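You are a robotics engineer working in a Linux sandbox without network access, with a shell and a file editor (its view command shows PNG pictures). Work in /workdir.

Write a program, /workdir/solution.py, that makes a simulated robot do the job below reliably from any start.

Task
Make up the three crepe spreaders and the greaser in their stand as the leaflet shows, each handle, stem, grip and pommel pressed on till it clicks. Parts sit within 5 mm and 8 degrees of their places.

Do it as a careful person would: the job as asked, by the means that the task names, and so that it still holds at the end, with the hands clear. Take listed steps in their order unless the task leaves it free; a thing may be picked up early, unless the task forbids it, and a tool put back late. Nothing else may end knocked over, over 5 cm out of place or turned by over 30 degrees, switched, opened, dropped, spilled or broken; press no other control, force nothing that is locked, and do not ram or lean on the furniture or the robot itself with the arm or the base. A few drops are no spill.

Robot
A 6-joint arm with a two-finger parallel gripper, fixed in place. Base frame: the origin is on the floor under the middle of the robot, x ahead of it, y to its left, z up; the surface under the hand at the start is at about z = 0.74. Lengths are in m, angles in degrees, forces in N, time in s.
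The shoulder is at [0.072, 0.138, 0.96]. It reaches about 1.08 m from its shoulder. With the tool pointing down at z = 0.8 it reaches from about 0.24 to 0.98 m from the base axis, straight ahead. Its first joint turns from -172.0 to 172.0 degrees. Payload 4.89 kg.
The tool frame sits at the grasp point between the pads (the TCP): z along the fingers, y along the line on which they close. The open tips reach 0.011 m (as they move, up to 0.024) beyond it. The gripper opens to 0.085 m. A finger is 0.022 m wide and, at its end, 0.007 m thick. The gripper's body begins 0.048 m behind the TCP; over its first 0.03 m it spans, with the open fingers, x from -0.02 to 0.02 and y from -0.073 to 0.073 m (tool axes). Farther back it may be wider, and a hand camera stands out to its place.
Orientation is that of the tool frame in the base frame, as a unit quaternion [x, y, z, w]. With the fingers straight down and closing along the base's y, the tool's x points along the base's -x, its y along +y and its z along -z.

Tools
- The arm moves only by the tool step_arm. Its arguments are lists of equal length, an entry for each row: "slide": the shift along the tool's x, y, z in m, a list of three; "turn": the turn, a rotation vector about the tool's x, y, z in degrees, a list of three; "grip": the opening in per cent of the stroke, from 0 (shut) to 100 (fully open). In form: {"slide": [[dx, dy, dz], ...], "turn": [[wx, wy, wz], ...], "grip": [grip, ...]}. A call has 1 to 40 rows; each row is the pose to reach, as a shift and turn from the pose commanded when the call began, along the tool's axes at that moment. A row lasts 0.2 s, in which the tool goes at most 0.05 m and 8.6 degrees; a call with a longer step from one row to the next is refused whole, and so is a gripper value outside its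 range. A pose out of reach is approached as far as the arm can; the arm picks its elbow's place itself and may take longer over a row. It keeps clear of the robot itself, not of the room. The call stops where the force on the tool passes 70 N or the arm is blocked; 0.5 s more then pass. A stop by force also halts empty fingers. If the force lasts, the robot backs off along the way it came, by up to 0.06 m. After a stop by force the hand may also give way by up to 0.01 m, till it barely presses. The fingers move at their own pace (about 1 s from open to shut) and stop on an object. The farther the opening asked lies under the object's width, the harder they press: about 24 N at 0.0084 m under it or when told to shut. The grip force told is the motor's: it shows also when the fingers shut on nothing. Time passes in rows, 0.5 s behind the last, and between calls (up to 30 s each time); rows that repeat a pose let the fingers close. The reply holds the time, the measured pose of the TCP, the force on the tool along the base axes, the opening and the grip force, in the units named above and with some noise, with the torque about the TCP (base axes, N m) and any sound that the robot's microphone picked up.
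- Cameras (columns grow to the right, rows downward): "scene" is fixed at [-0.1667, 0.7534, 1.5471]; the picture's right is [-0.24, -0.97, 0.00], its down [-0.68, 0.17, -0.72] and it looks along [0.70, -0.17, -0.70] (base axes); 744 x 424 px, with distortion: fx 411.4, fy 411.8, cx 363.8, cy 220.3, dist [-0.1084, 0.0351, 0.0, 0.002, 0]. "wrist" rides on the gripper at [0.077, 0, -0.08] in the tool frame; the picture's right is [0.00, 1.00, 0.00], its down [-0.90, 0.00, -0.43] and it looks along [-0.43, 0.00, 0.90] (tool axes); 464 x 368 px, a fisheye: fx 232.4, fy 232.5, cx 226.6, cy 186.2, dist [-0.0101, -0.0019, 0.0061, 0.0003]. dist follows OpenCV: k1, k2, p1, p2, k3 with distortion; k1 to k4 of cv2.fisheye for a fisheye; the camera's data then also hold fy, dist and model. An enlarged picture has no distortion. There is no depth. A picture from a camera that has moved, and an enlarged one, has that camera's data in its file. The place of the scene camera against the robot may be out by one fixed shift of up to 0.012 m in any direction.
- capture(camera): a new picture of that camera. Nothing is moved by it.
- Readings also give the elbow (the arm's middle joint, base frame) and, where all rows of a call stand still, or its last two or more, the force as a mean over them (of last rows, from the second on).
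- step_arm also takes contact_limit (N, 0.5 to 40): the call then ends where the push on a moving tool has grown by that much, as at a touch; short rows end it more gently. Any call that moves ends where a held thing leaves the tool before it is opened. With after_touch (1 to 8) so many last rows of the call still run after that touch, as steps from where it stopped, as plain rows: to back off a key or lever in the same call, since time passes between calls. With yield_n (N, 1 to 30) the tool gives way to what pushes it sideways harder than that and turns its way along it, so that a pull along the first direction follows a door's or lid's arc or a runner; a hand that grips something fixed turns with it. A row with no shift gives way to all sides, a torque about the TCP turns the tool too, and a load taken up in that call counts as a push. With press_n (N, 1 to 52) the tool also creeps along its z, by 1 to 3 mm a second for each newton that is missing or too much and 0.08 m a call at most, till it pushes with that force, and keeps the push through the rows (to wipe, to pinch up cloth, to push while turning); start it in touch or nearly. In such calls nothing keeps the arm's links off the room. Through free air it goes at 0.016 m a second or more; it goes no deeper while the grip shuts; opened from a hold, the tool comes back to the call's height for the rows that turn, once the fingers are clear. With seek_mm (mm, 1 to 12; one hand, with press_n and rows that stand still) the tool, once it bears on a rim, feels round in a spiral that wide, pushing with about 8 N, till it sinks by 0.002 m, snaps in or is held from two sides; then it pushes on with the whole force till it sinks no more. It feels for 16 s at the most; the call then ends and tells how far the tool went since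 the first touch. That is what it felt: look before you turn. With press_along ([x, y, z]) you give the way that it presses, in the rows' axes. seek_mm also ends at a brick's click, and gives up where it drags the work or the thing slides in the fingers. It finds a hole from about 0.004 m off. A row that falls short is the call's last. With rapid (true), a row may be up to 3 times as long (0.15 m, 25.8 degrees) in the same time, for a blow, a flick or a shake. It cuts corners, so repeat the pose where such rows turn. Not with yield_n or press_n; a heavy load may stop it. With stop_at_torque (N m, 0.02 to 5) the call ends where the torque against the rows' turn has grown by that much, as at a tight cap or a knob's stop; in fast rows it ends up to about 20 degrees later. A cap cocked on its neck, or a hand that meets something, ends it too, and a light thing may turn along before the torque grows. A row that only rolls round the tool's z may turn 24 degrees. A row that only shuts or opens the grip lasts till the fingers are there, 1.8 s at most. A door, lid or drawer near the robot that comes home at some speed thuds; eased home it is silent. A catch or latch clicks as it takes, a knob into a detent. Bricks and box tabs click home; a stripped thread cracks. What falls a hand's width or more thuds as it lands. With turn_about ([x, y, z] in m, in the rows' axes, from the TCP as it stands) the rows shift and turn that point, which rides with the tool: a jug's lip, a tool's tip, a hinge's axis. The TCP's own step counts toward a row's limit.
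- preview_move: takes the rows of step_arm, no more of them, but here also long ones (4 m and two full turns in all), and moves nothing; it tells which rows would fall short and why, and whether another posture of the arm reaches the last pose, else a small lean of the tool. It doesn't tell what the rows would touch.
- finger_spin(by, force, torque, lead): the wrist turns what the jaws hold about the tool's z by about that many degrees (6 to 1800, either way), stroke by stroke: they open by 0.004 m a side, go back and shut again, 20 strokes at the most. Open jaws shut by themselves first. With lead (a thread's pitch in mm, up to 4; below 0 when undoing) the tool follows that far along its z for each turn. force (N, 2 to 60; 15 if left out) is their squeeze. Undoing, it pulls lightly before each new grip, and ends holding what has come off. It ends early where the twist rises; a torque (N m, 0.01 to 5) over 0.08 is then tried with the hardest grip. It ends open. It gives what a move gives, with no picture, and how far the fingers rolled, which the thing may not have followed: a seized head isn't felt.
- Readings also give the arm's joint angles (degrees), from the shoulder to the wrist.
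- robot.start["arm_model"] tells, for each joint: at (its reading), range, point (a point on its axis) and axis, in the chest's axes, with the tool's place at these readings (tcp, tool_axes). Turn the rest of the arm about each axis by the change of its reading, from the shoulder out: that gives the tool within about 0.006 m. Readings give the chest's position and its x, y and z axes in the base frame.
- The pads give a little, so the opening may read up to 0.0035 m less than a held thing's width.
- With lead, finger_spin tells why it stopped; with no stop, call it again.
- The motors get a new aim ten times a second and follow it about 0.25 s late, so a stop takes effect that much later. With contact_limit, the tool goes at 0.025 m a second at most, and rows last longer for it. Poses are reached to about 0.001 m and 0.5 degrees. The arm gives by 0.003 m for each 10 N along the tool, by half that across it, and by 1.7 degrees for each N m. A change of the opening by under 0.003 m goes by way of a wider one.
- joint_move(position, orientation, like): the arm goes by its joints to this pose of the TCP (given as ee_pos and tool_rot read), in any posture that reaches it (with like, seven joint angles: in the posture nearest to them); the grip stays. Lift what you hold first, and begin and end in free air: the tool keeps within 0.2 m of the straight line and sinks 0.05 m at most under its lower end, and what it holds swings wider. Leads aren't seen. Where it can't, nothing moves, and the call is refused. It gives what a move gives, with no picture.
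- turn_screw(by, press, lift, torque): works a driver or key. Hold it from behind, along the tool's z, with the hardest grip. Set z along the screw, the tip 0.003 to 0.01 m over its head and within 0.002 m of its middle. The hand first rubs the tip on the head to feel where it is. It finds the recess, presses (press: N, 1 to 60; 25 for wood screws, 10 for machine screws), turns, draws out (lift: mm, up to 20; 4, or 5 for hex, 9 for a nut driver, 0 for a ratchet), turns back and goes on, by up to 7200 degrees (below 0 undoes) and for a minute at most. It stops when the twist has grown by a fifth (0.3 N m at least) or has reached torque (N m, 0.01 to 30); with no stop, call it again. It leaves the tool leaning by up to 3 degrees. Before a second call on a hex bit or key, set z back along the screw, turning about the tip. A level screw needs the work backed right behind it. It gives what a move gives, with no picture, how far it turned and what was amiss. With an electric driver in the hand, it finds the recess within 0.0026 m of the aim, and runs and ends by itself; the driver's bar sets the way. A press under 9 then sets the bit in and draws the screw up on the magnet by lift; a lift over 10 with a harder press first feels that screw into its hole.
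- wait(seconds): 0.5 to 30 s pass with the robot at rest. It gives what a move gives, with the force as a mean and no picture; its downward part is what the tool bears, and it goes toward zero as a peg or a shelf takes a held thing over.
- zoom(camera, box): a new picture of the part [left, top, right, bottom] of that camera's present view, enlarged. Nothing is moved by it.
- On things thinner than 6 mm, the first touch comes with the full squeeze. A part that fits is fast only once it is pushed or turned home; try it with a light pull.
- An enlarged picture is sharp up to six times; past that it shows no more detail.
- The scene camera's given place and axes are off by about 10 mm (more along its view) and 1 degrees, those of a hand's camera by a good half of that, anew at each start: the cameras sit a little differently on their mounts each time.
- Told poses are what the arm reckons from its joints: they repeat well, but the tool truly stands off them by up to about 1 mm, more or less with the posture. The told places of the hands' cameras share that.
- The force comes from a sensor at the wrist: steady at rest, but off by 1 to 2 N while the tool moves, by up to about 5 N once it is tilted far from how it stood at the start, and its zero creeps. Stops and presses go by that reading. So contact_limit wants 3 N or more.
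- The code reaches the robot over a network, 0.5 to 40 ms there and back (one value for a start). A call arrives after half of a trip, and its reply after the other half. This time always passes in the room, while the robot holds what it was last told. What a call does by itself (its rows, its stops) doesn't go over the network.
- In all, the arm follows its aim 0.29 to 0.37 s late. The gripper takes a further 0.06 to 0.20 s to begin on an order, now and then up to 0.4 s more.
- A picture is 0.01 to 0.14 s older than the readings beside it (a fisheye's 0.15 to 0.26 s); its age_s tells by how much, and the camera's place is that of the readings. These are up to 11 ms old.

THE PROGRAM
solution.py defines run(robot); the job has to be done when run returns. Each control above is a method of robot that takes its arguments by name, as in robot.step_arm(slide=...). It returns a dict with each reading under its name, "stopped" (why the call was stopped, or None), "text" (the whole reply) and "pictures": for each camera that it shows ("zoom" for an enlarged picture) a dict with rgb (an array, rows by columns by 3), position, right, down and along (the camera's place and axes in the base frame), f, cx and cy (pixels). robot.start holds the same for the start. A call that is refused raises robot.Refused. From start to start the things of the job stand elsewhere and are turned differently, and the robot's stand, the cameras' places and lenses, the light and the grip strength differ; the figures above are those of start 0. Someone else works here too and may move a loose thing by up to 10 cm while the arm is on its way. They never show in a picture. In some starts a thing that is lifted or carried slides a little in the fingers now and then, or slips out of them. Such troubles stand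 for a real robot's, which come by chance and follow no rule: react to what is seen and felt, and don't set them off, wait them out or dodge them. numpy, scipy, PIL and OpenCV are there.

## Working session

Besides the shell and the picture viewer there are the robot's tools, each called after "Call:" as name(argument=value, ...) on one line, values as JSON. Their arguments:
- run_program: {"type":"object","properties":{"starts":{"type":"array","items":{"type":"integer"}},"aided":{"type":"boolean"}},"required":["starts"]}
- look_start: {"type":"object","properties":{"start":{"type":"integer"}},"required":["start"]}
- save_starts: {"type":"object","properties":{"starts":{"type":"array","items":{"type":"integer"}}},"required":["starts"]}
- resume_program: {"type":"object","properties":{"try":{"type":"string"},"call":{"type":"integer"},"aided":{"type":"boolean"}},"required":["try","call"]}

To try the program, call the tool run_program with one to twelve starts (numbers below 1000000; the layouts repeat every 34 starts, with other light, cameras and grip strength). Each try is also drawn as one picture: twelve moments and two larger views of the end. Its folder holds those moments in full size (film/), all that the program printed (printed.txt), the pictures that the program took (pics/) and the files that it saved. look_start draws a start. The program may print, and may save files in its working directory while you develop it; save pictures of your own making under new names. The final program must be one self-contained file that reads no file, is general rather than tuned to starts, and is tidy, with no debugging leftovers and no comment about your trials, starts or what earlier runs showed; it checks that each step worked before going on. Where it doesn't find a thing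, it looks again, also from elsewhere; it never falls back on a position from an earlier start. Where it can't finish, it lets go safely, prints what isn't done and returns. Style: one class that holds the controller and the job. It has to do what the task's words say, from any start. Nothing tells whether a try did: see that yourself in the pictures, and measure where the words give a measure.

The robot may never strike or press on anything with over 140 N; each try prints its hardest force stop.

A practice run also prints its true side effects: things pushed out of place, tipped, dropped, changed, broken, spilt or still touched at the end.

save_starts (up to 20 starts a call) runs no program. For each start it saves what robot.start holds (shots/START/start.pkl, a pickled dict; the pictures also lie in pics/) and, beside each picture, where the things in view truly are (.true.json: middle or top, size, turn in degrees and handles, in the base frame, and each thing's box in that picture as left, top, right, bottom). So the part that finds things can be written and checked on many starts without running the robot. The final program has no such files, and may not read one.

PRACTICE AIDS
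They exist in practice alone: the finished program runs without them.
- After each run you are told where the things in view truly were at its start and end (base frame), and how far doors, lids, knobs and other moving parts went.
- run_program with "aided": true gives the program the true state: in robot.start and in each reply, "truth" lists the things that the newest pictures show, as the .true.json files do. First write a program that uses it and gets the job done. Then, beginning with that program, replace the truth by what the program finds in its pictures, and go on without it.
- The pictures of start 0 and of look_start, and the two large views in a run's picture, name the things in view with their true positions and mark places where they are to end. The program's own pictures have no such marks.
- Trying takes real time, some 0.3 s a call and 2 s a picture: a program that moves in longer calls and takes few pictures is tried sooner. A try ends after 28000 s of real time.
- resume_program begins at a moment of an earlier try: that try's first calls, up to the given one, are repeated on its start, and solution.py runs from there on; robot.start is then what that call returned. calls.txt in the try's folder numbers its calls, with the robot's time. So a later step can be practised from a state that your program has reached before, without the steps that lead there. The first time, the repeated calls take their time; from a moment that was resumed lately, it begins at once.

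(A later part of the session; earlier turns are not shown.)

View /workdir/tmp/a.png

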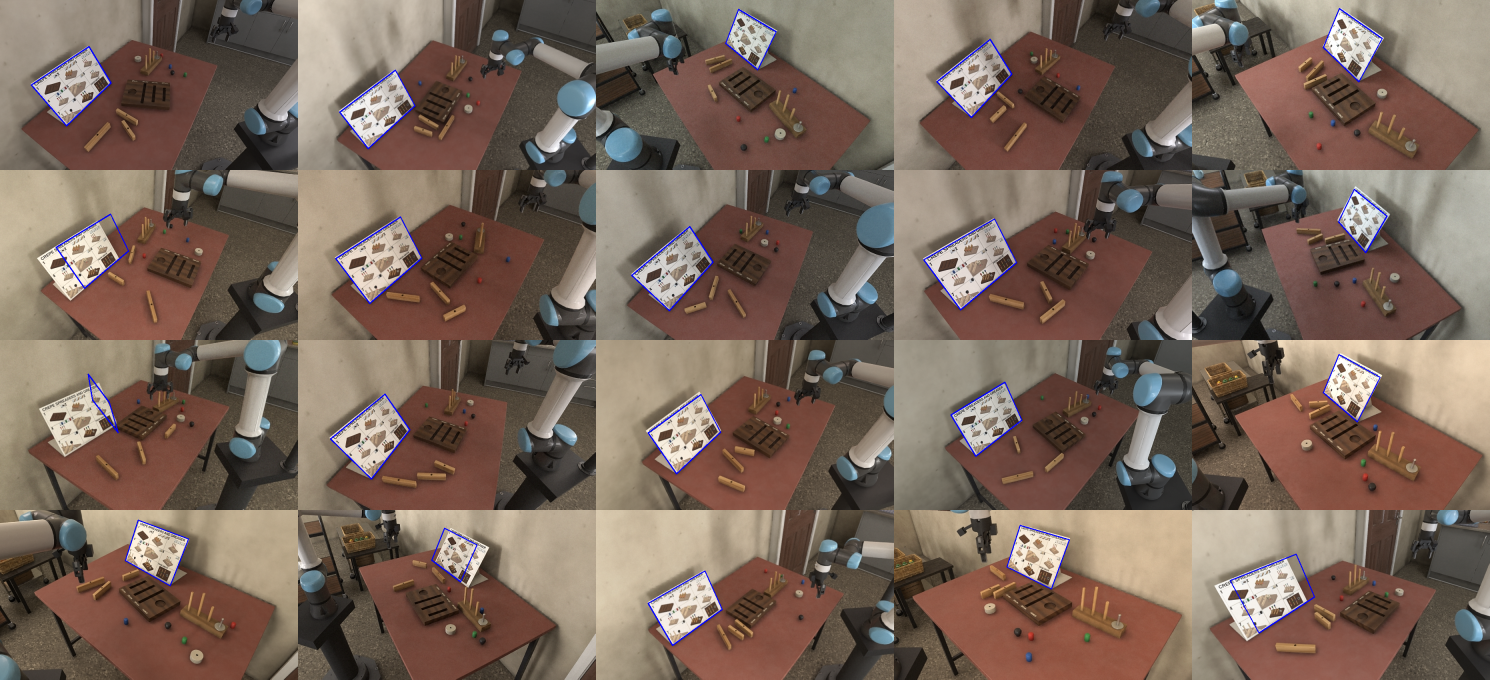

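```bash
cd /workdir; ls; ls src tmp runs; wc -l src/*; cat src/head.py src/vision.py
```

```text
base.py
mont.py
pics
runs
shots
solution.py
src
start0
tmp
runs:
001_start0
003_start0
004_start0
005_start0
006_start14

src:
detect.py
head.py
plan.py
things.py
vision.py

tmp:
a.png
b.png
ba0.py
ba1.py
c.png
cal0.pkl
col.py
feas.py
prof.py
t_scene.py
  141 src/detect.py
   39 src/head.py
  117 src/plan.py
  122 src/things.py
  225 src/vision.py
  644 total
"""Makes up three crepe spreaders and a greaser in their stand, in the order of the leaflet."""
from types import SimpleNamespace as NS

import cv2
import numpy as np
from scipy.ndimage import gaussian_filter1d
from scipy.optimize import least_squares
from scipy.spatial.transform import Rotation as Rot

MM = 0.001
UP = np.array([0.0, 0.0, 1.0])

# The stand, in its own frame: (x, bar length) of each slot, the well, and their heights.
SLOTS = ((-0.112, 0.12), (-0.045, 0.15), (0.022, 0.18))
WELL_X, SEAT_Y = 0.098, 0.006
STAND_TOP, SLOT_FLOOR, WELL_FLOOR = 0.032, 0.014, 0.021

# Spans of the three tints of each colour, relative to the table top.
COLOURS = {
    'table': ((-0.07, 0.14), (-0.09, 0.09), (-1.2, 0.6)),
    'stand': ((-0.32, -0.05), (-0.02, 0.27), (-2.5, -0.1)),
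    'wood': ((-0.36, 0.06), (0.16, 0.7), (-0.12, 2)),
    'rack': ((-0.3, 0.06), (0.2, 0.7), (-0.8, 2)),
    'red': ((0.25, 2), (-0.3, 0.3), (-2, 2)),
    'green': ((-2, -0.55), (0.1, 1.2), (-2, 2)),
    'blue': ((-2, -0.45), (-2, -0.33), (-2, 2)),
    'black': ((-0.6, -0.17), (-0.35, 0.02), (-3, -0.15)),
    'pale': ((-0.55, -0.22), (-0.2, 0.14), (-0.15, 2)),
    'steel': ((-0.6, -0.14), (-0.25, 0.14), (-0.7, 2)),
}


LEAST_BEND = 12          # degrees that the elbow keeps from straight
PAD_DEPTH = 0.014        # from the finger tips to the point of the pads that holds a part
FINGER_GAP = 0.016       # how much wider than a part the fingers open
TILTS = (0, 8, -8, 16, -16, 24, -24, 32, -32, 39, -39, 45, -45, 51, -51, 57, -57, 63, -63)


RACK_HOLES, RACK_STEM = (-0.085, -0.027, 0.031), 0.094
# ---------------------------------------------------------------- shapes

def lathe(*rings):
    """A convex round body from (radius, height) rings in mm."""
    a = np.linspace(0, 2 * np.pi, 48, endpoint=False)
    cloud = np.concatenate([np.c_[r * np.cos(a), r * np.sin(a), np.full(len(a), z)] for r, z in rings])
    return NS(cloud=cloud * MM, round=True)


def brick(x, y, z, bevel=0.0):
    """A box from its three (low, high) spans in mm, with bevelled edges."""
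    cloud = [[s[k] + (0 if axis == j else bevel * (1 - 2 * k)) for j, (s, k) in enumerate(zip((x, y, z), corner))]
             for corner in np.ndindex(2, 2, 2) for axis in range(3)]
    return NS(cloud=np.unique(cloud, axis=0) * MM, round=False)


def frame(p=(0, 0, 0), R=None):
    T = np.eye(4)
    T[:3, 3] = p
    if R is not None:
        T[:3, :3] = R
    return T


def turn(axis, degrees):
    return Rot.from_rotvec(np.multiply.outer(np.radians(degrees), axis)).as_matrix()


def carry(T, points):
    return points @ T[:3, :3].T + T[:3, 3]


def yaw_of(T):
    return np.degrees(np.arctan2(T[1, 0], T[0, 0]))


def lean_of(T):
    return np.degrees(np.arccos(np.clip(T[2, 2], -1, 1)))


def wrap(degrees):
    return (degrees + 180) % 360 - 180


def nudged(T, x, pivot):
    """T shifted by x[:3] and turned by the rotation vector x[3:] about the pivot."""
    R = Rot.from_rotvec(x[3:]).as_matrix()
    return frame(pivot + x[:3] - R @ pivot, R) @ T


# ---------------------------------------------------------------- pictures

def tints(rgb):
    """Red over green, green over blue and brightness, all as logarithms."""
    log = np.log(np.asarray(rgb, np.float32) + 4)
    return np.stack([log[..., 0] - log[..., 1], log[..., 1] - log[..., 2], log.mean(-1)], -1)


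def likeness(tint, colour):
    """How well tints, taken relative to the table top, match a colour: 0 to 1."""
    low, high = np.array(COLOURS[colour], np.float32).T
    inside = np.minimum(tint - low, high - tint) / np.array([0.05, 0.05, 0.2], np.float32)
    return np.clip(0.5 + inside.min(-1), 0, 1)


def project(view, points):
    q = (points - view.T[:3, 3]) @ view.T[:3, :3]
    x = q[..., :2] / np.maximum(q[..., 2:], 0.004)
    if view.dist is not None:
        r2 = np.minimum((x * x).sum(-1, keepdims=True), 1.6)
        x = x * (1 + view.dist[0] * r2 + view.dist[1] * r2 * r2)
    return x * view.f + view.centre


def ground(view, pixel, z):
    """The point at height z that a pixel of an undistorted picture shows."""
    ray = view.T[:3, :3] @ np.r_[(np.asarray(pixel) - view.centre) / view.f, 1]
    return view.T[:3, 3] + ray * (z - view.T[2, 3]) / min(ray[2], -0.05)


def sample(image, uv):
    """Values of an image at pixel places of any shape; nought outside it."""
    flat = np.clip(uv.reshape(-1, 2), -9, 9999).astype(np.float32)
    rows = np.resize(flat, (max(1, -(-len(flat) // 512)), 512, 2))
    out = cv2.remap(image, rows, None, cv2.INTER_LINEAR)
    return out.reshape((-1,) + image.shape[2:])[:len(flat)].reshape(uv.shape[:-1] + image.shape[2:])


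def paint(view, clouds, grow=0):
    """The mask of what convex clouds of points cover in a picture."""
    mask = np.zeros(view.rgb.shape[:2], np.uint8)
    for cloud in clouds:
        if ((cloud - view.T[:3, 3]) @ view.T[:3, 2]).max() > 0.01:
            corners = np.clip(project(view, cloud), -20000, 20000)
            cv2.fillConvexPoly(mask, cv2.convexHull(np.round(corners).astype(np.int32)), 1)
    if grow:
        kernel = np.ones((2 * abs(grow) + 1,) * 2, np.uint8)
        mask = cv2.dilate(mask, kernel) if grow > 0 else cv2.erode(mask, kernel)
    return mask


def clouds_of(thing, T=None):
    return [carry(thing.T if T is None else T, body.cloud) for body in thing.bodies]


def outline(view, thing, T):
    """Points on a thing's outline and their outward normals in the picture."""
    clouds = clouds_of(thing, T)
    points, normals = [], []
    hulls = [cv2.convexHull(project(view, cloud).astype(np.float32), returnPoints=False)[:, 0] for cloud in clouds]
    for k, (cloud, hull) in enumerate(zip(clouds, hulls)):
        ring = cloud[np.r_[hull, hull[0]]]
        uv = project(view, ring)
        edge = np.diff(uv, axis=0)
        run = np.r_[0, np.cumsum(np.linalg.norm(edge, axis=1) + 1e-9)]
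        at = np.linspace(0, run[-1], int(np.clip(run[-1] / 3, 24, 220)), endpoint=False)
        i = np.searchsorted(run, at, 'right') - 1
        share = ((at - run[i]) / (run[i + 1] - run[i]))[:, None]
        depth = np.maximum((ring - view.T[:3, 3]) @ view.T[:3, 2], 0.004)[:, None]
        share = share * depth[i] / (share * depth[i] + (1 - share) * depth[i + 1])
        point = ring[i] * (1 - share) + ring[i + 1] * share
        normal = edge[i, ::-1] * [1, -1] / (run[i + 1] - run[i])[:, None]
        spot = project(view, point)
        normal *= np.sign(((spot - uv.mean(0)) * normal).sum(1))[:, None]
        free = sample(paint(view, clouds[:k] + clouds[k + 1:], 2), spot) == 0
        points.append(point[free])
        normals.append(normal[free])
    return np.concatenate(points), np.concatenate(normals)


def rims(view, T):
    """Points on the edges of the stand's top, their normals, and which lie on its outer edge."""
    rows = []
    for x, y, w, l in [(x, SEAT_Y, 0.0096, l / 2 + 0.0009) for x, l in SLOTS] + [(0, 0, 0.15, 0.11)]:
        outer = w > 0.1
        for s in (-1, 1):
            rows += [(x + s * w, y + t, s, 0, outer) for t in np.linspace(0.003 - l, l - 0.003, 30)]
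            rows += [(x + t, y + s * l, 0, s, outer) for t in np.linspace(0.003 - w, w - 0.003, 30 if outer else 8)]
    for a in np.linspace(0, 2 * np.pi, 48, endpoint=False):
        rows.append((WELL_X + 0.0285 * np.cos(a), SEAT_Y + 0.0285 * np.sin(a), np.cos(a), np.sin(a), False))
    rows = np.array(rows, float)
    points = carry(T, np.c_[rows[:, :2], np.full(len(rows), STAND_TOP)])
    out = rows[:, 2:4] @ T[:3, :2].T
    spot = project(view, points)
    along = project(view, points + 1e-4 * np.cross(UP, out)) - spot
    normals = along[:, ::-1] * [1, -1] / (np.linalg.norm(along, axis=1)[:, None] + 1e-12)
    normals *= np.sign(((project(view, points + 1e-4 * out) - spot) * normals).sum(1))[:, None]
    outer = rows[:, 4] > 0
    keep = ~outer | (((view.T[:3, 3] - points) * out).sum(1) < -0.005)
    return points[keep], normals[keep], outer[keep]


def edges(view, thing, T, reach, hidden, floor=-np.inf):
    """Where a picture shows a thing's edges, searched within reach (m) of where T puts them."""
    if thing.kind == 'stand':
        points, normals, outer = rims(view, T)
    else:
        points, normals = outline(view, thing, T)
        outer = np.ones(len(points), bool)
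    spot = project(view, points)
    far = np.linalg.norm(points - view.T[:3, 3], axis=1)
    keep = (points[:, 2] > floor) & (sample(1 - hidden, spot) > 0) & (spot.min(1) > 5) & (spot < np.subtract(hidden.shape[::-1], 6)).all(1)
    points, normals, outer, spot, far = (a[keep] for a in (points, normals, outer, spot, far))
    if not len(points):
        return NS(points=points, normals=normals, at=spot, good=outer)
    scale = view.f / np.median(far)
    span = float(np.clip(reach * scale, 2.5, 90))
    deep = int(np.clip(0.005 * scale, 6, 60))
    steps = np.arange(-span - deep / 2, span + 3.01, 0.5)
    line = spot[:, None] + normals[:, None] * steps[:, None]
    side = (normals[:, ::-1] * [1, -1])[:, None]
    rgb = sum(sample(view.rgb, line + side * k) for k in (-1.2, 0, 1.2)) / 3
    slope = gaussian_filter1d(np.sqrt(rgb + 4), 1.6, axis=1, order=1) * 2
    tint = tints(gaussian_filter1d(rgb, 1.6, axis=1)) - view.table
    if thing.kind == 'stand':
        score = np.where(outer[:, None], slope[..., 0] + slope[..., 2] - 2 * slope[..., 1], slope.mean(-1) * 1.7)
    else:
        like = likeness(tint, thing.colour)
        within = np.max([np.roll(like, k, 1) for k in np.linspace(4, deep, 4).astype(int)], 0)
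        score = np.linalg.norm(slope, axis=-1) * within * (1 - 0.85 * np.roll(like, -5, 1))
    score[:, :deep] = score[:, -5:] = 0
    score *= sample(1 - hidden, line)
    i = np.clip((score / (1 + (steps / span) ** 2)).argmax(1), 5, len(steps) - 6)
    row = np.arange(len(i))
    sharp = score if thing.kind == 'stand' else np.linalg.norm(slope, axis=-1)
    i = i - 2 + np.stack([sharp[row, i + k] for k in range(-2, 3)]).argmax(0)
    a, b, c = (sharp[row, i + k] for k in (-1, 0, 1))
    offset = steps[i] + np.clip(0.25 * (a - c) / np.minimum(a - 2 * b + c, -1e-6), -0.5, 0.5)
    good = (score.max(1) > 0.12) & (b >= np.maximum(a, c))
    return NS(points=points, normals=normals, at=spot + normals * offset[:, None], good=good)


def fit(views, thing, T, slack, reach, covers=(), floor=-np.inf, axes=np.eye(3)):
    """Fits a thing's pose to its edges in pictures.

    slack tells how far it may be from T: three shifts (m) and three turns (degrees) along the given axes.
    Returns the pose, the share of the visible edge that bears it out, and the length of that edge in points.
    """
    basis = np.kron(np.eye(2), axes) * np.r_[slack[:3], np.radians(slack[3:])]
    pivot = carry(T, thing.middle)
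    hidden = [view.hand | paint(view, covers, 3) for view in views]
    x, pose, share, count = np.zeros(6), T, 0.0, 0
    for span in [reach * 0.55 ** k for k in range(12) if reach * 0.55 ** k > 0.0007] + [0.0007] * 2:
        found = [edges(view, thing, pose, span, mask, floor) for view, mask in zip(views, hidden)]
        count = sum(len(e.good) for e in found)
        if sum(e.good.sum() for e in found) < 8:
            return NS(T=pose, share=0.0, count=count)
        local = [carry(np.linalg.inv(pose), e.points[e.good]) for e in found]

        def misfit(x):
            moved = nudged(T, basis @ x, pivot)
            return np.concatenate([((project(view, carry(moved, p)) - e.at[e.good]) * e.normals[e.good]).sum(1)
                                   for view, p, e in zip(views, local, found)])

        scale = max(0.8, 0.35 * span * views[0].f / np.linalg.norm(pivot - views[0].T[:3, 3]))
        r = misfit(x)
        J = np.stack([misfit(x + 1e-3 * e) - r for e in np.eye(6)], 1) / 1e-3
        step = np.zeros(6)
        for _ in range(6):
            weight = 1 / (1 + ((r + J @ step) / scale) ** 2) ** 1.5 / (2 * scale) ** 2
            step = -np.linalg.solve((J.T * weight) @ J + np.eye(6), (J.T * weight) @ r + x)
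        x = x + step
        pose = nudged(T, basis @ x, pivot)
        share = float((abs(misfit(x)) < 2 * scale).sum() / count)
    return NS(T=pose, share=share, count=count)
```

```bash
cd /workdir; cat src/things.py src/plan.py src/detect.py
```

```text
# ---------------------------------------------------------------- the things of the job

def new_thing(name, kind, colour, bodies, **more):
    cloud = np.concatenate([body.cloud for body in bodies])
    return NS(name=name, kind=kind, colour=colour, bodies=bodies, middle=(cloud.min(0) + cloud.max(0)) / 2,
              height=cloud[:, 2].max(), T=None, **more)


def new_part(name, kind, colour, bodies, base, seat, depth, width, holds):
    """A part that goes depth into or over its base, to the pose seat in the base's frame.

    It is gripped across its width, at one of the heights in holds.
    """
    return new_thing(name, kind, colour, bodies, base=base, seat=seat, depth=depth, width=width, holds=holds,
                     clicks=kind not in ('bar', 'puck'), home=False, racked=False)


def new_fixtures():
    stand = new_thing('stand', 'stand', 'stand', [brick((-150, 150), (-110, 110), (0, 32))])
    rack = new_thing('rack', 'rack', 'rack', [brick((-120, 120), (-32, 32), (0, 36))])
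    card = NS(cloud=np.array([[x, y, z] for x in (-210, 210) for y, z in ((-96.5, 0), (37.5, 265))]) * MM, round=False)
    return stand, rack, new_thing('leaflet', 'leaflet', 'pale', [card])


def new_steps(stand):
    """The parts of each step of the leaflet."""
    bars, handles, grips = [], [], []
    for (x, length), size, colour, tall in zip(SLOTS, ('short', 'medium', 'long'), ('red', 'green', 'blue'),
                                               (124, 149, 174)):
        half = length / 2 / MM
        bars.append(new_part(f'{size} bar', 'bar', 'wood', [brick((-half, half), (-9, 9), (0, 40), 1.1)], stand,
                             frame([x, SEAT_Y, SLOT_FLOOR], turn(UP, 90)), 0.018, 0.018, [0.036]))
        dowel = [lathe((5.5, 14), (6.5, 15), (6.5, tall - 1.2), (5.3, tall)), lathe((3.8, 0), (4.8, 1), (4.8, 14))]
        handles.append(new_part(f'{size} handle', 'handle', 'wood', dowel, bars[-1], frame([0, 0, 0.026]), 0.014,
                                0.013, [(tall - 20) * MM, (tall - 12) * MM]))
        cap = [lathe((10.4, 0), (11.5, 2), (11.5, 29.7), (9.5, 33.5))]
        grips.append(new_part(f'{colour} grip', 'grip', colour, cap, handles[-1], frame([0, 0, (tall - 26) * MM]),
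                              0.026, 0.023, [0.021, 0.025]))
    puck = new_part('felt puck', 'puck', 'pale', [lathe((26.3, 0), (27.5, 1.2), (27.5, 26.8), (26.3, 28))], stand,
                    frame([WELL_X, SEAT_Y, WELL_FLOOR]), 0.011, 0.055, [0.028, 0.022])
    pin = [lathe((25.4, 16), (26, 16.6), (26, 18.5), (25.4, 19.1)), lathe((6, 19), (6, 73), (5, 74)),
           lathe((3.5, 0), (4.5, 1), (4.5, 16))]
    stem = new_part('greaser stem', 'stem', 'steel', pin, puck, frame([0, 0, 0.012]), 0.016, 0.012, [0.056])
    knob = [lathe((10.3, 5), (15.7, 13.5), (17, 23), (13, 32.3)), lathe((10, 0), (10.3, 5))]
    pommel = new_part('black pommel', 'pommel', 'black', knob, stem, frame([0, 0, 0.058]), 0.016, 0.033, [0.023])
    return [bars[::-1], handles[::-1], grips[::-1], [puck], [stem], [pommel]]


def solids_of(thing, T):
    """A thing as boxes with rounded upright edges: (pose, half sizes, radius)."""
    if thing.kind == 'leaflet':
        return [(T @ frame([0, -0.0295, 0.1325], turn([1, 0, 0], -26.8)), np.array([0.213, 0.003, 0.151]), 0.0),
                (T @ frame([0, 0.04, 0.09]), np.array([0.213, 0.06, 0.09]), 0.0)]
    solids = []
    for body in thing.bodies:
        low, high = body.cloud.min(0), body.cloud.max(0)
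        half = (high - low) / 2
        solids.append((T @ frame((low + high) / 2), half * UP if body.round else half, half[0] * body.round))
    return solids


def gap_to(solids, centres, radii):
    """The least gap between each set of balls and the solids."""
    gap = np.full(centres.shape[:-2], 1.0)
    for T, half, radius in solids:
        q = abs((centres - T[:3, 3]) @ T[:3, :3]) - half
        flat = np.hypot(np.maximum(q[..., 0], 0), np.maximum(q[..., 1], 0)) - radius
        gap = np.minimum(gap, (np.hypot(np.maximum(flat, 0), np.maximum(q[..., 2], 0)) - radii).min(-1))
    return gap


def balls_of(thing):
    """Balls (x, y, z, radius) that fill a part."""
    balls = []
    for T, half, radius in solids_of(thing, np.eye(4)):
        half = half + [radius, radius, 0]
        r = max(half.min(), 0.006)
        spans = [np.linspace(r - h, h - r, int(np.ceil((h - r) / r)) + 1) if h > r else [0] for h in half]
        spots = np.stack(np.meshgrid(*spans), -1).reshape(-1, 3)
        if radius:
            spots[:, :2] *= np.minimum(1, (radius - r) / (np.hypot(*spots[:, :2].T) + 1e-9)).clip(0)[:, None]
        balls.append(np.c_[carry(T, spots), np.full(len(spots), r)])
    return np.concatenate(balls)


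# ---------------------------------------------------------------- the hand

def tip_reach(opening):
    """How far the finger tips stand beyond the tool's origin."""
    return 0.024 - 0.0572 + np.sqrt(0.0572 ** 2 - (opening / 2 - 0.0058) ** 2)


def hand_balls(opening, tip):
    """Balls (x, y, z, radius) round the hand and its camera, in the tool frame; the radii include a margin."""
    y, knee, heel = opening / 2, 0.056 + opening * 0.085, -0.06 - opening * 0.2
    finger = [(0.009, y + 0.004, tip - 0.002, 0.004), (0.008, y + 0.009, tip - 0.007, 0.0055)]
    finger += [(0.005, y + 0.006, tip - k, 0.008) for k in (0.008, 0.018, 0.028)]
    finger += [(0.009, y + 0.009, tip - 0.047, 0.013), (0.005, y + 0.024, tip - 0.047, 0.014),
               (0.005, (y + 0.024 + knee) / 2, (tip - 0.047 + heel) / 2, 0.015), (0.005, knee, heel, 0.017),
               (0.007, y / 2 + 0.013, tip / 2 - 0.066, 0.018), (0.003, 0.045, -0.09, 0.022),
               (0.002, 0.013, -0.07, 0.024)]
    balls = [(sx * x, sy * y, z, r) for x, y, z, r in finger for sx in (-1, 1) for sy in (-1, 1)]
    balls += [(0.083, 0, -0.092, 0.029), (0.052, 0, -0.105, 0.02), (-0.042, 0, -0.094, 0.027), (-0.042, 0, -0.112, 0.027)]
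    balls += [(0, 0, z, 0.048) for z in np.arange(-0.105, -0.28, -0.028)]
    return np.array(balls)


def hand_clouds(opening):
    """Convex pieces of the hand that hide things from its camera."""
    y, tip = opening / 2, tip_reach(opening)
    pieces = [[(0.0112, y, tip), (0.0112, y + 0.012, tip), (0.0112, y, tip - 0.04), (0.0112, y + 0.014, tip - 0.04)],
              [(0.019, y + 0.001, tip - 0.04), (0.019, y + 0.032, tip - 0.036), (0.02, 0.075, -0.052),
               (0.02, 0.075, -0.09), (0.02, 0.006, -0.085)],
              [(0.021, 0, -0.046), (0.021, 0.03, -0.046), (0.036, 0, -0.085), (0.036, 0.045, -0.085)]]
    return [np.array([(sx * x, sy * y, z) for x, y, z in piece for sx in (-1, 1)]) for piece in pieces for sy in (-1, 1)]


def tool_axes(heading, tilt=0.0):
    """The tool's axes with its camera looking along heading and its fingers leaning that way by tilt."""
    return turn(UP, heading) @ turn([0, 1, 0], 180 - tilt)


    # ------------------------------------------------------------ the arm

    def measure_arm(self):
        start = self.robot.start
        model = start['arm_model']
        points, side = np.array(model['point']), np.array(model['axis'][1])
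        across = (points - points[0]) @ side
        flat = points - np.outer(across, side)
        return NS(pivot=points[0] + start['chest position'], upper=np.linalg.norm(flat[3] - flat[1]),
                  fore=np.linalg.norm(flat[4] - flat[3]), upper_side=across[1], fore_side=across[3],
                  wrist_side=across[5], wrist=0.1, tool=np.linalg.norm(points[6] - model['tcp']) + 0.1,
                  roll=model['range'][6][1] - 6)

    def posture(self, p, z):
        """The arm's joints for tool places p and tool axes z; excess is how far they lie out of reach."""
        arm = self.arm
        wrist = p - arm.tool * z
        rel = wrist - arm.pivot
        pan = np.arctan2(rel[:, 1], rel[:, 0]) - np.arcsin(np.minimum(1, arm.wrist_side / np.hypot(*rel[:, :2].T)))
        out = np.stack([np.cos(pan), np.sin(pan), 0 * pan], 1)
        side = np.cross(UP, out)
        fore_axis = np.cross(z, side)
        swing = np.linalg.norm(fore_axis, axis=1)
        fore_axis /= swing[:, None] + 1e-9
        knuckle = wrist - arm.wrist * fore_axis
        r, h = ((knuckle - arm.pivot) * out).sum(1), knuckle[:, 2] - arm.pivot[2]
        longest = (arm.upper + arm.fore) * np.cos(np.radians(LEAST_BEND / 2))
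        bend = np.arccos(np.clip((r * r + h * h - arm.upper ** 2 - arm.fore ** 2) / (2 * arm.upper * arm.fore), -1, 1))
        lift = np.arctan2(r, h) - np.arctan2(arm.fore * np.sin(bend), arm.upper + arm.fore * np.cos(bend))
        elbow = arm.pivot + arm.upper * (np.sin(lift)[:, None] * out + np.cos(lift)[:, None] * UP)
        return NS(out=out, side=side, fore_axis=fore_axis, wrist=wrist, knuckle=knuckle, elbow=elbow,
                  excess=r - np.sqrt(np.maximum(longest ** 2 - h * h, 0)), cramped=(r < 0.2) | (swing < 0.35))

    def roll_of(self, poses, joints):
        x, z = poses[:, :3, 0], poses[:, :3, 2]
        return np.degrees(np.arctan2((np.cross(x, joints.fore_axis) * z).sum(1), -(joints.fore_axis * x).sum(1)))

    def room(self, poses, balls, solids):
        """For each tool pose the gap that hand and arm leave to the table and the solids; -1 if out of reach."""
        arm = self.arm
        j = self.posture(poses[:, :3, 3], poses[:, :3, 2])
        ok = (j.excess < 0.0005) & ~j.cramped & (abs(self.roll_of(poses, j)) < arm.roll)
        hand = np.einsum('nij,kj->nki', poses[ok, :3, :3], balls[:, :3]) + poses[ok, None, :3, 3]
        wrist, knuckle, elbow, side, axis = (a[ok, None] for a in (j.wrist, j.knuckle, j.elbow, j.side, j.fore_axis))
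        fore_end = knuckle + (arm.fore_side - arm.wrist_side) * side
        links = [(wrist, knuckle - 0.025 * axis, 5, 0.053), (knuckle, fore_end - 0.015 * side, 6, 0.053),
                 (fore_end, elbow + arm.fore_side * side, 12, 0.056), (elbow, elbow + 0.15 * side, 4, 0.075),
                 (elbow + arm.upper_side * side, arm.pivot + arm.upper_side * side, 10, 0.066)]
        centres = np.concatenate([hand] + [a + (b - a) * np.linspace(0, 1, n)[:, None] for a, b, n, _ in links], 1)
        radii = np.concatenate([balls[:, 3]] + [np.full(n, r) for _, _, n, r in links])
        gap = np.full(len(poses), -1.0)
        gap[ok] = np.minimum(gap_to(solids, centres, radii), (centres[..., 2] - radii).min(-1) - self.table_z)
        return gap

    def solids(self, moved=None):
        """All that stands on the table, with the things in moved at other poses (None: gone)."""
        poses = [(thing, (moved or {}).get(thing.name, thing.T)) for thing in self.things if thing is not self.held]
        return self.walls + [solid for thing, T in poses if T is not None for solid in solids_of(thing, T)]

    # ------------------------------------------------------------ choosing grasps

    def seat_of(self, part):
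        """Where a part belongs, once its base is in place."""
        base = part.base
        return (base.T if base is self.stand or base.home else self.seat_of(base)) @ part.seat

    def grasps(self, part):
        """Tool poses in the part's frame, with what each costs."""
        deep = tip_reach(part.width) - PAD_DEPTH
        found = []
        for tilt in TILTS:
            for rank, height in enumerate(part.holds):
                for shift in (0, -0.02, 0.02) if part.kind == 'bar' else (0,):
                    G = frame([shift, 0, height], tool_axes(0, tilt)) @ frame([0, 0, -deep])
                    found.append((G, abs(tilt) / 12 + 0.3 * rank + abs(shift) * 40))
        return found

    def stances(self, part, T, G, solids, spins=None):
        """The best way to hold a part that stands at T with the grasp G, and what it costs (inf: none)."""
        if spins is None:
            spins = np.arange(0, 360, 180 if part.kind == 'bar' else 7.5)
        poses = np.stack([T @ frame(R=R) @ G for R in turn(UP, spins)])
        balls = hand_balls(part.width + FINGER_GAP, tip_reach(part.width))
        gap = self.room(poses, balls, solids)
        for rise in (part.depth + 0.005, self.hover_rise(part)):
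            live = gap > -self.daring
            raised = frame(UP * rise) @ poses[live]
            gap[live] = np.minimum(gap[live], self.room(raised, balls, solids))
        live = gap > -self.daring
        if not live.any():
            return None, np.inf
        poses, gap = poses[live], gap[live]
        wide = self.room(poses, balls[balls[:, 3] > 0.01], solids)
        joints = self.posture(poses[:, :3, 3], poses[:, :3, 2])
        cost = (np.maximum(0.015 - wide, 0) * 120 - np.minimum(gap, 0) * 1000
                + np.maximum(joints.excess + 0.012, 0) * 50 + abs(self.roll_of(poses, joints)) / 300)
        return poses[cost.argmin()], cost.min()

    def hover_rise(self, part):
        return 0.05

    def plan_move(self, part, goal, moved=None):
        """The cheapest grasp that serves both where the part is and at the goal, or None."""
        here = self.solids(moved)
        there = self.solids({**(moved or {}), part.name: goal})
        best = None
        for G, cost in sorted(self.grasps(part), key=lambda grasp: grasp[1]):
            if best and cost >= best.cost:
                break
            pick, pick_cost = self.stances(part, part.T, G, here)
            if pick is None:
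                continue
            put, put_cost = self.stances(part, goal, G, there) if goal is not None else (pick, 0)
            if put is not None and (not best or cost + pick_cost + put_cost < best.cost):
                best = NS(G=G, pick=pick, put=put, cost=cost + pick_cost + put_cost)
        return best

# ---------------------------------------------------------------- finding things from scratch

def table_tint(rgb):
    """The tints of the table top, which fills more of the picture than anything else so red."""
    tint = tints(cv2.GaussianBlur(rgb, (0, 0), 1.2)).reshape(-1, 3)
    red = tint[(tint[:, 0] > 0.22) & (tint[:, 0] - tint[:, 1] > 0.17) & (tint[:, 2] > 3.4)]
    return np.median(red, 0) if len(red) > 0.03 * len(tint) else None


def colour_map(view, colour):
    if view.tint is None:
        view.tint = tints(cv2.GaussianBlur(view.rgb, (0, 0), 0.8)) - view.table
    return likeness(view.tint, colour)


def plan_of(view, image, centre, radius, cell, heights, unknown=0.0):
    """The ground plan round centre of what an image marks at all the given heights."""
    axis = np.arange(-int(radius / cell), int(radius / cell) + 1) * cell
    x, y = np.meshgrid(centre[0] + axis, centre[1] + axis)
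    marked = np.where(view.hand > 0, np.float32(0), image - np.float32(unknown))
    spots = [project(view, np.stack([x, y, np.full_like(x, z)], -1)) for z in heights]
    return np.min([sample(marked, uv) + np.float32(unknown) for uv in spots], 0)


def scan(plans, centre, cell, size, angles, score):
    """Slides and turns a pattern over ground plans; gives the best score, place and angle.

    score gets a function mean(plan, x0, x1, y0, y1) of boxes that lie within size of the pattern's middle.
    """
    half, pad = len(plans[0]) // 2, int(size / cell) + 2
    n = 2 * half + 1
    best = (-np.inf, None, None)
    for angle in angles:
        R = turn(UP, angle)[:2, :2]
        M = np.c_[R, half - R @ [half + pad, half + pad]]
        sums = [cv2.integral(cv2.warpAffine(plan, M, (n + 2 * pad,) * 2, flags=cv2.INTER_LINEAR | cv2.WARP_INVERSE_MAP),
                             sdepth=cv2.CV_32F) for plan in plans]

        def mean(k, *box):
            x0, x1, y0, y1 = (int(np.floor(v / cell + 1)) + pad for v in box)
            part = [sums[k][y:y + n, x:x + n] for y in (y0, y1) for x in (x0, x1)]
            return (part[0] - part[1] - part[2] + part[3]) / ((x1 - x0) * (y1 - y0))

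        values = score(mean)
        row, column = np.unravel_index(values.argmax(), values.shape)
        if values[row, column] > best[0]:
            best = (float(values[row, column]), centre[:2] + R @ [column - half, row - half] * cell, angle)
    return best


def ring(mean, k, x, y, width):
    """The means over the four strips that border a box with the half sizes x and y."""
    return (mean(k, x, x + width, -y, y), mean(k, -x - width, -x, -y, y),
            mean(k, -x, x, y, y + width), mean(k, -x, x, -y - width, -y))


def spot_stand(view, centre, radius, table_z):
    """Roughly where the stand is: a brown slab with table top round it."""
    plans = [plan_of(view, colour_map(view, colour), centre, radius, 0.01, [table_z + 0.016])
             for colour in ('stand', 'table')]
    value, place, angle = scan(plans, centre, 0.01, 0.22, range(0, 180, 10), lambda mean: (
        mean(0, -0.14, 0.14, -0.1, 0.1) + sum(ring(mean, 1, 0.17, 0.13, 0.03)) / 4))
    return frame([*place, table_z], turn(UP, angle)) if value > 1.1 else None


def match_stand(view, centre, radius, table_z, angles):
    """The stand's pose by the pattern of its dark slots."""
    top = [table_z + STAND_TOP]
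    slab = plan_of(view, colour_map(view, 'stand'), centre, radius + 0.19, 0.003, top, 0.5)
    shade = view.tint[..., 2]
    dark = np.clip(cv2.morphologyEx(shade, cv2.MORPH_BLACKHAT, np.ones((int(view.f / 9) | 1,) * 2)) * 2, 0, 1)
    plans = [slab, plan_of(view, dark, centre, radius + 0.19, 0.003, top)]

    def score(mean):
        total = mean(0, -0.145, 0.145, -0.105, 0.105) - sum(ring(mean, 0, 0.155, 0.115, 0.015)) / 8
        for x, length in SLOTS:
            span = SEAT_Y - length / 2, SEAT_Y + length / 2
            total = total + (mean(1, x - 0.009, x + 0.009, *span) - mean(1, x + 0.012, x + 0.03, *span) / 2
                             - mean(1, x - 0.03, x - 0.012, *span) / 2) / 3
        return total

    value, place, angle = scan(plans, centre, 0.003, 0.18, angles, score)
    return frame([*place, table_z], turn(UP, angle)) if value > 0.9 else None


def match_leaflet(view, centre, radius, table_z, facing):
    """The leaflet's pose by its lower edge, which faces the robot."""
    plans = [plan_of(view, colour_map(view, colour), centre, radius, 0.005, [table_z]) for colour in ('pale', 'table')]
    value, place, angle = scan(plans, centre, 0.005, 0.27, facing - 90 + np.arange(-60, 61, 3), lambda mean: (
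        np.minimum(mean(0, -0.2, 0, 0.003, 0.018), mean(0, 0, 0.2, 0.003, 0.018)) - mean(0, -0.2, 0.2, -0.02, -0.004)
        + (mean(1, 0.22, 0.26, -0.005, 0.012) + mean(1, -0.26, -0.22, -0.005, 0.012)) / 2))
    return frame([*place, table_z], turn(UP, angle)) @ frame([0, 0.0965, 0]) if value > 0.8 else None


def blobs(mask, least=12):
    count, labels, stats, middles = cv2.connectedComponentsWithStats(mask.astype(np.uint8))
    return [NS(middle=middles[k], area=stats[k, 4], mask=labels == k) for k in range(1, count) if stats[k, 4] >= least]


def match_boxes(view, image, half, height, table_z, turns=180, extra=None):
    """Poses at which an upright box of the half sizes fills a marked patch of the picture."""
    x, y = half
    found = []
    for blob in blobs(image * (1 - view.hand) > 0.5, 150):
        rows, columns = np.nonzero(blob.mask)
        corners = np.array([ground(view, (u, v), table_z + height / 2) for u in (columns.min(), columns.max())
                            for v in (rows.min(), rows.max())])[:, :2]
        centre, radius = (corners.min(0) + corners.max(0)) / 2, np.ptp(corners, axis=0).max() / 2
        if not x * 0.6 < radius < 0.5:
            continue
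        plans = [plan_of(view, image, centre, radius + 0.03, 0.002, table_z + np.array([0.003, height - 0.003]), 0.5)]
        if extra is not None:
            plans.append(plan_of(view, extra, centre, radius + 0.03, 0.002, [table_z + height]))

        def score(mean):
            around = ring(mean, 0, x + 0.004, y + 0.003, 0.008)
            total = (np.minimum(mean(0, -x, 0, -y, y), mean(0, 0, x, -y, y))
                     - np.maximum(around[0], around[1]) - (around[2] + around[3]) / 2)
            return total if extra is None else total * mean(1, RACK_STEM - 0.018, RACK_STEM + 0.018, -0.018, 0.018)

        value, place, angle = scan(plans, centre, 0.002, x + 0.02, np.arange(0, turns, 3), score)
        if value > 0.3:
            found.append(frame([*place, table_z], turn(UP, angle)))
    return found


def agreement(view, thing, T, covers=()):
    """How fully a thing's colour fills its outline, less how far it spills over; and how much of it shows."""
    clouds = clouds_of(thing, T)
    shape = paint(view, clouds)
    free = (view.hand | paint(view, covers, 1)) == 0
    whole = sum(cv2.contourArea(cv2.convexHull(project(view, cloud).astype(np.float32))) for cloud in clouds[:1])
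    shown = min(1.0, (shape * free).sum() / (whole + 1))
    if shown < 0.05:
        return 0.0, 0.0
    like = colour_map(view, thing.colour)
    wide = int(np.clip(np.sqrt(shape.sum()) / 6, 4, 20))
    border = (paint(view, clouds, wide) > paint(view, clouds, wide // 2)) & free
    return float(like[(shape > 0) & free].mean() - (like[border].mean() if border.any() else 0)), float(shown)
```

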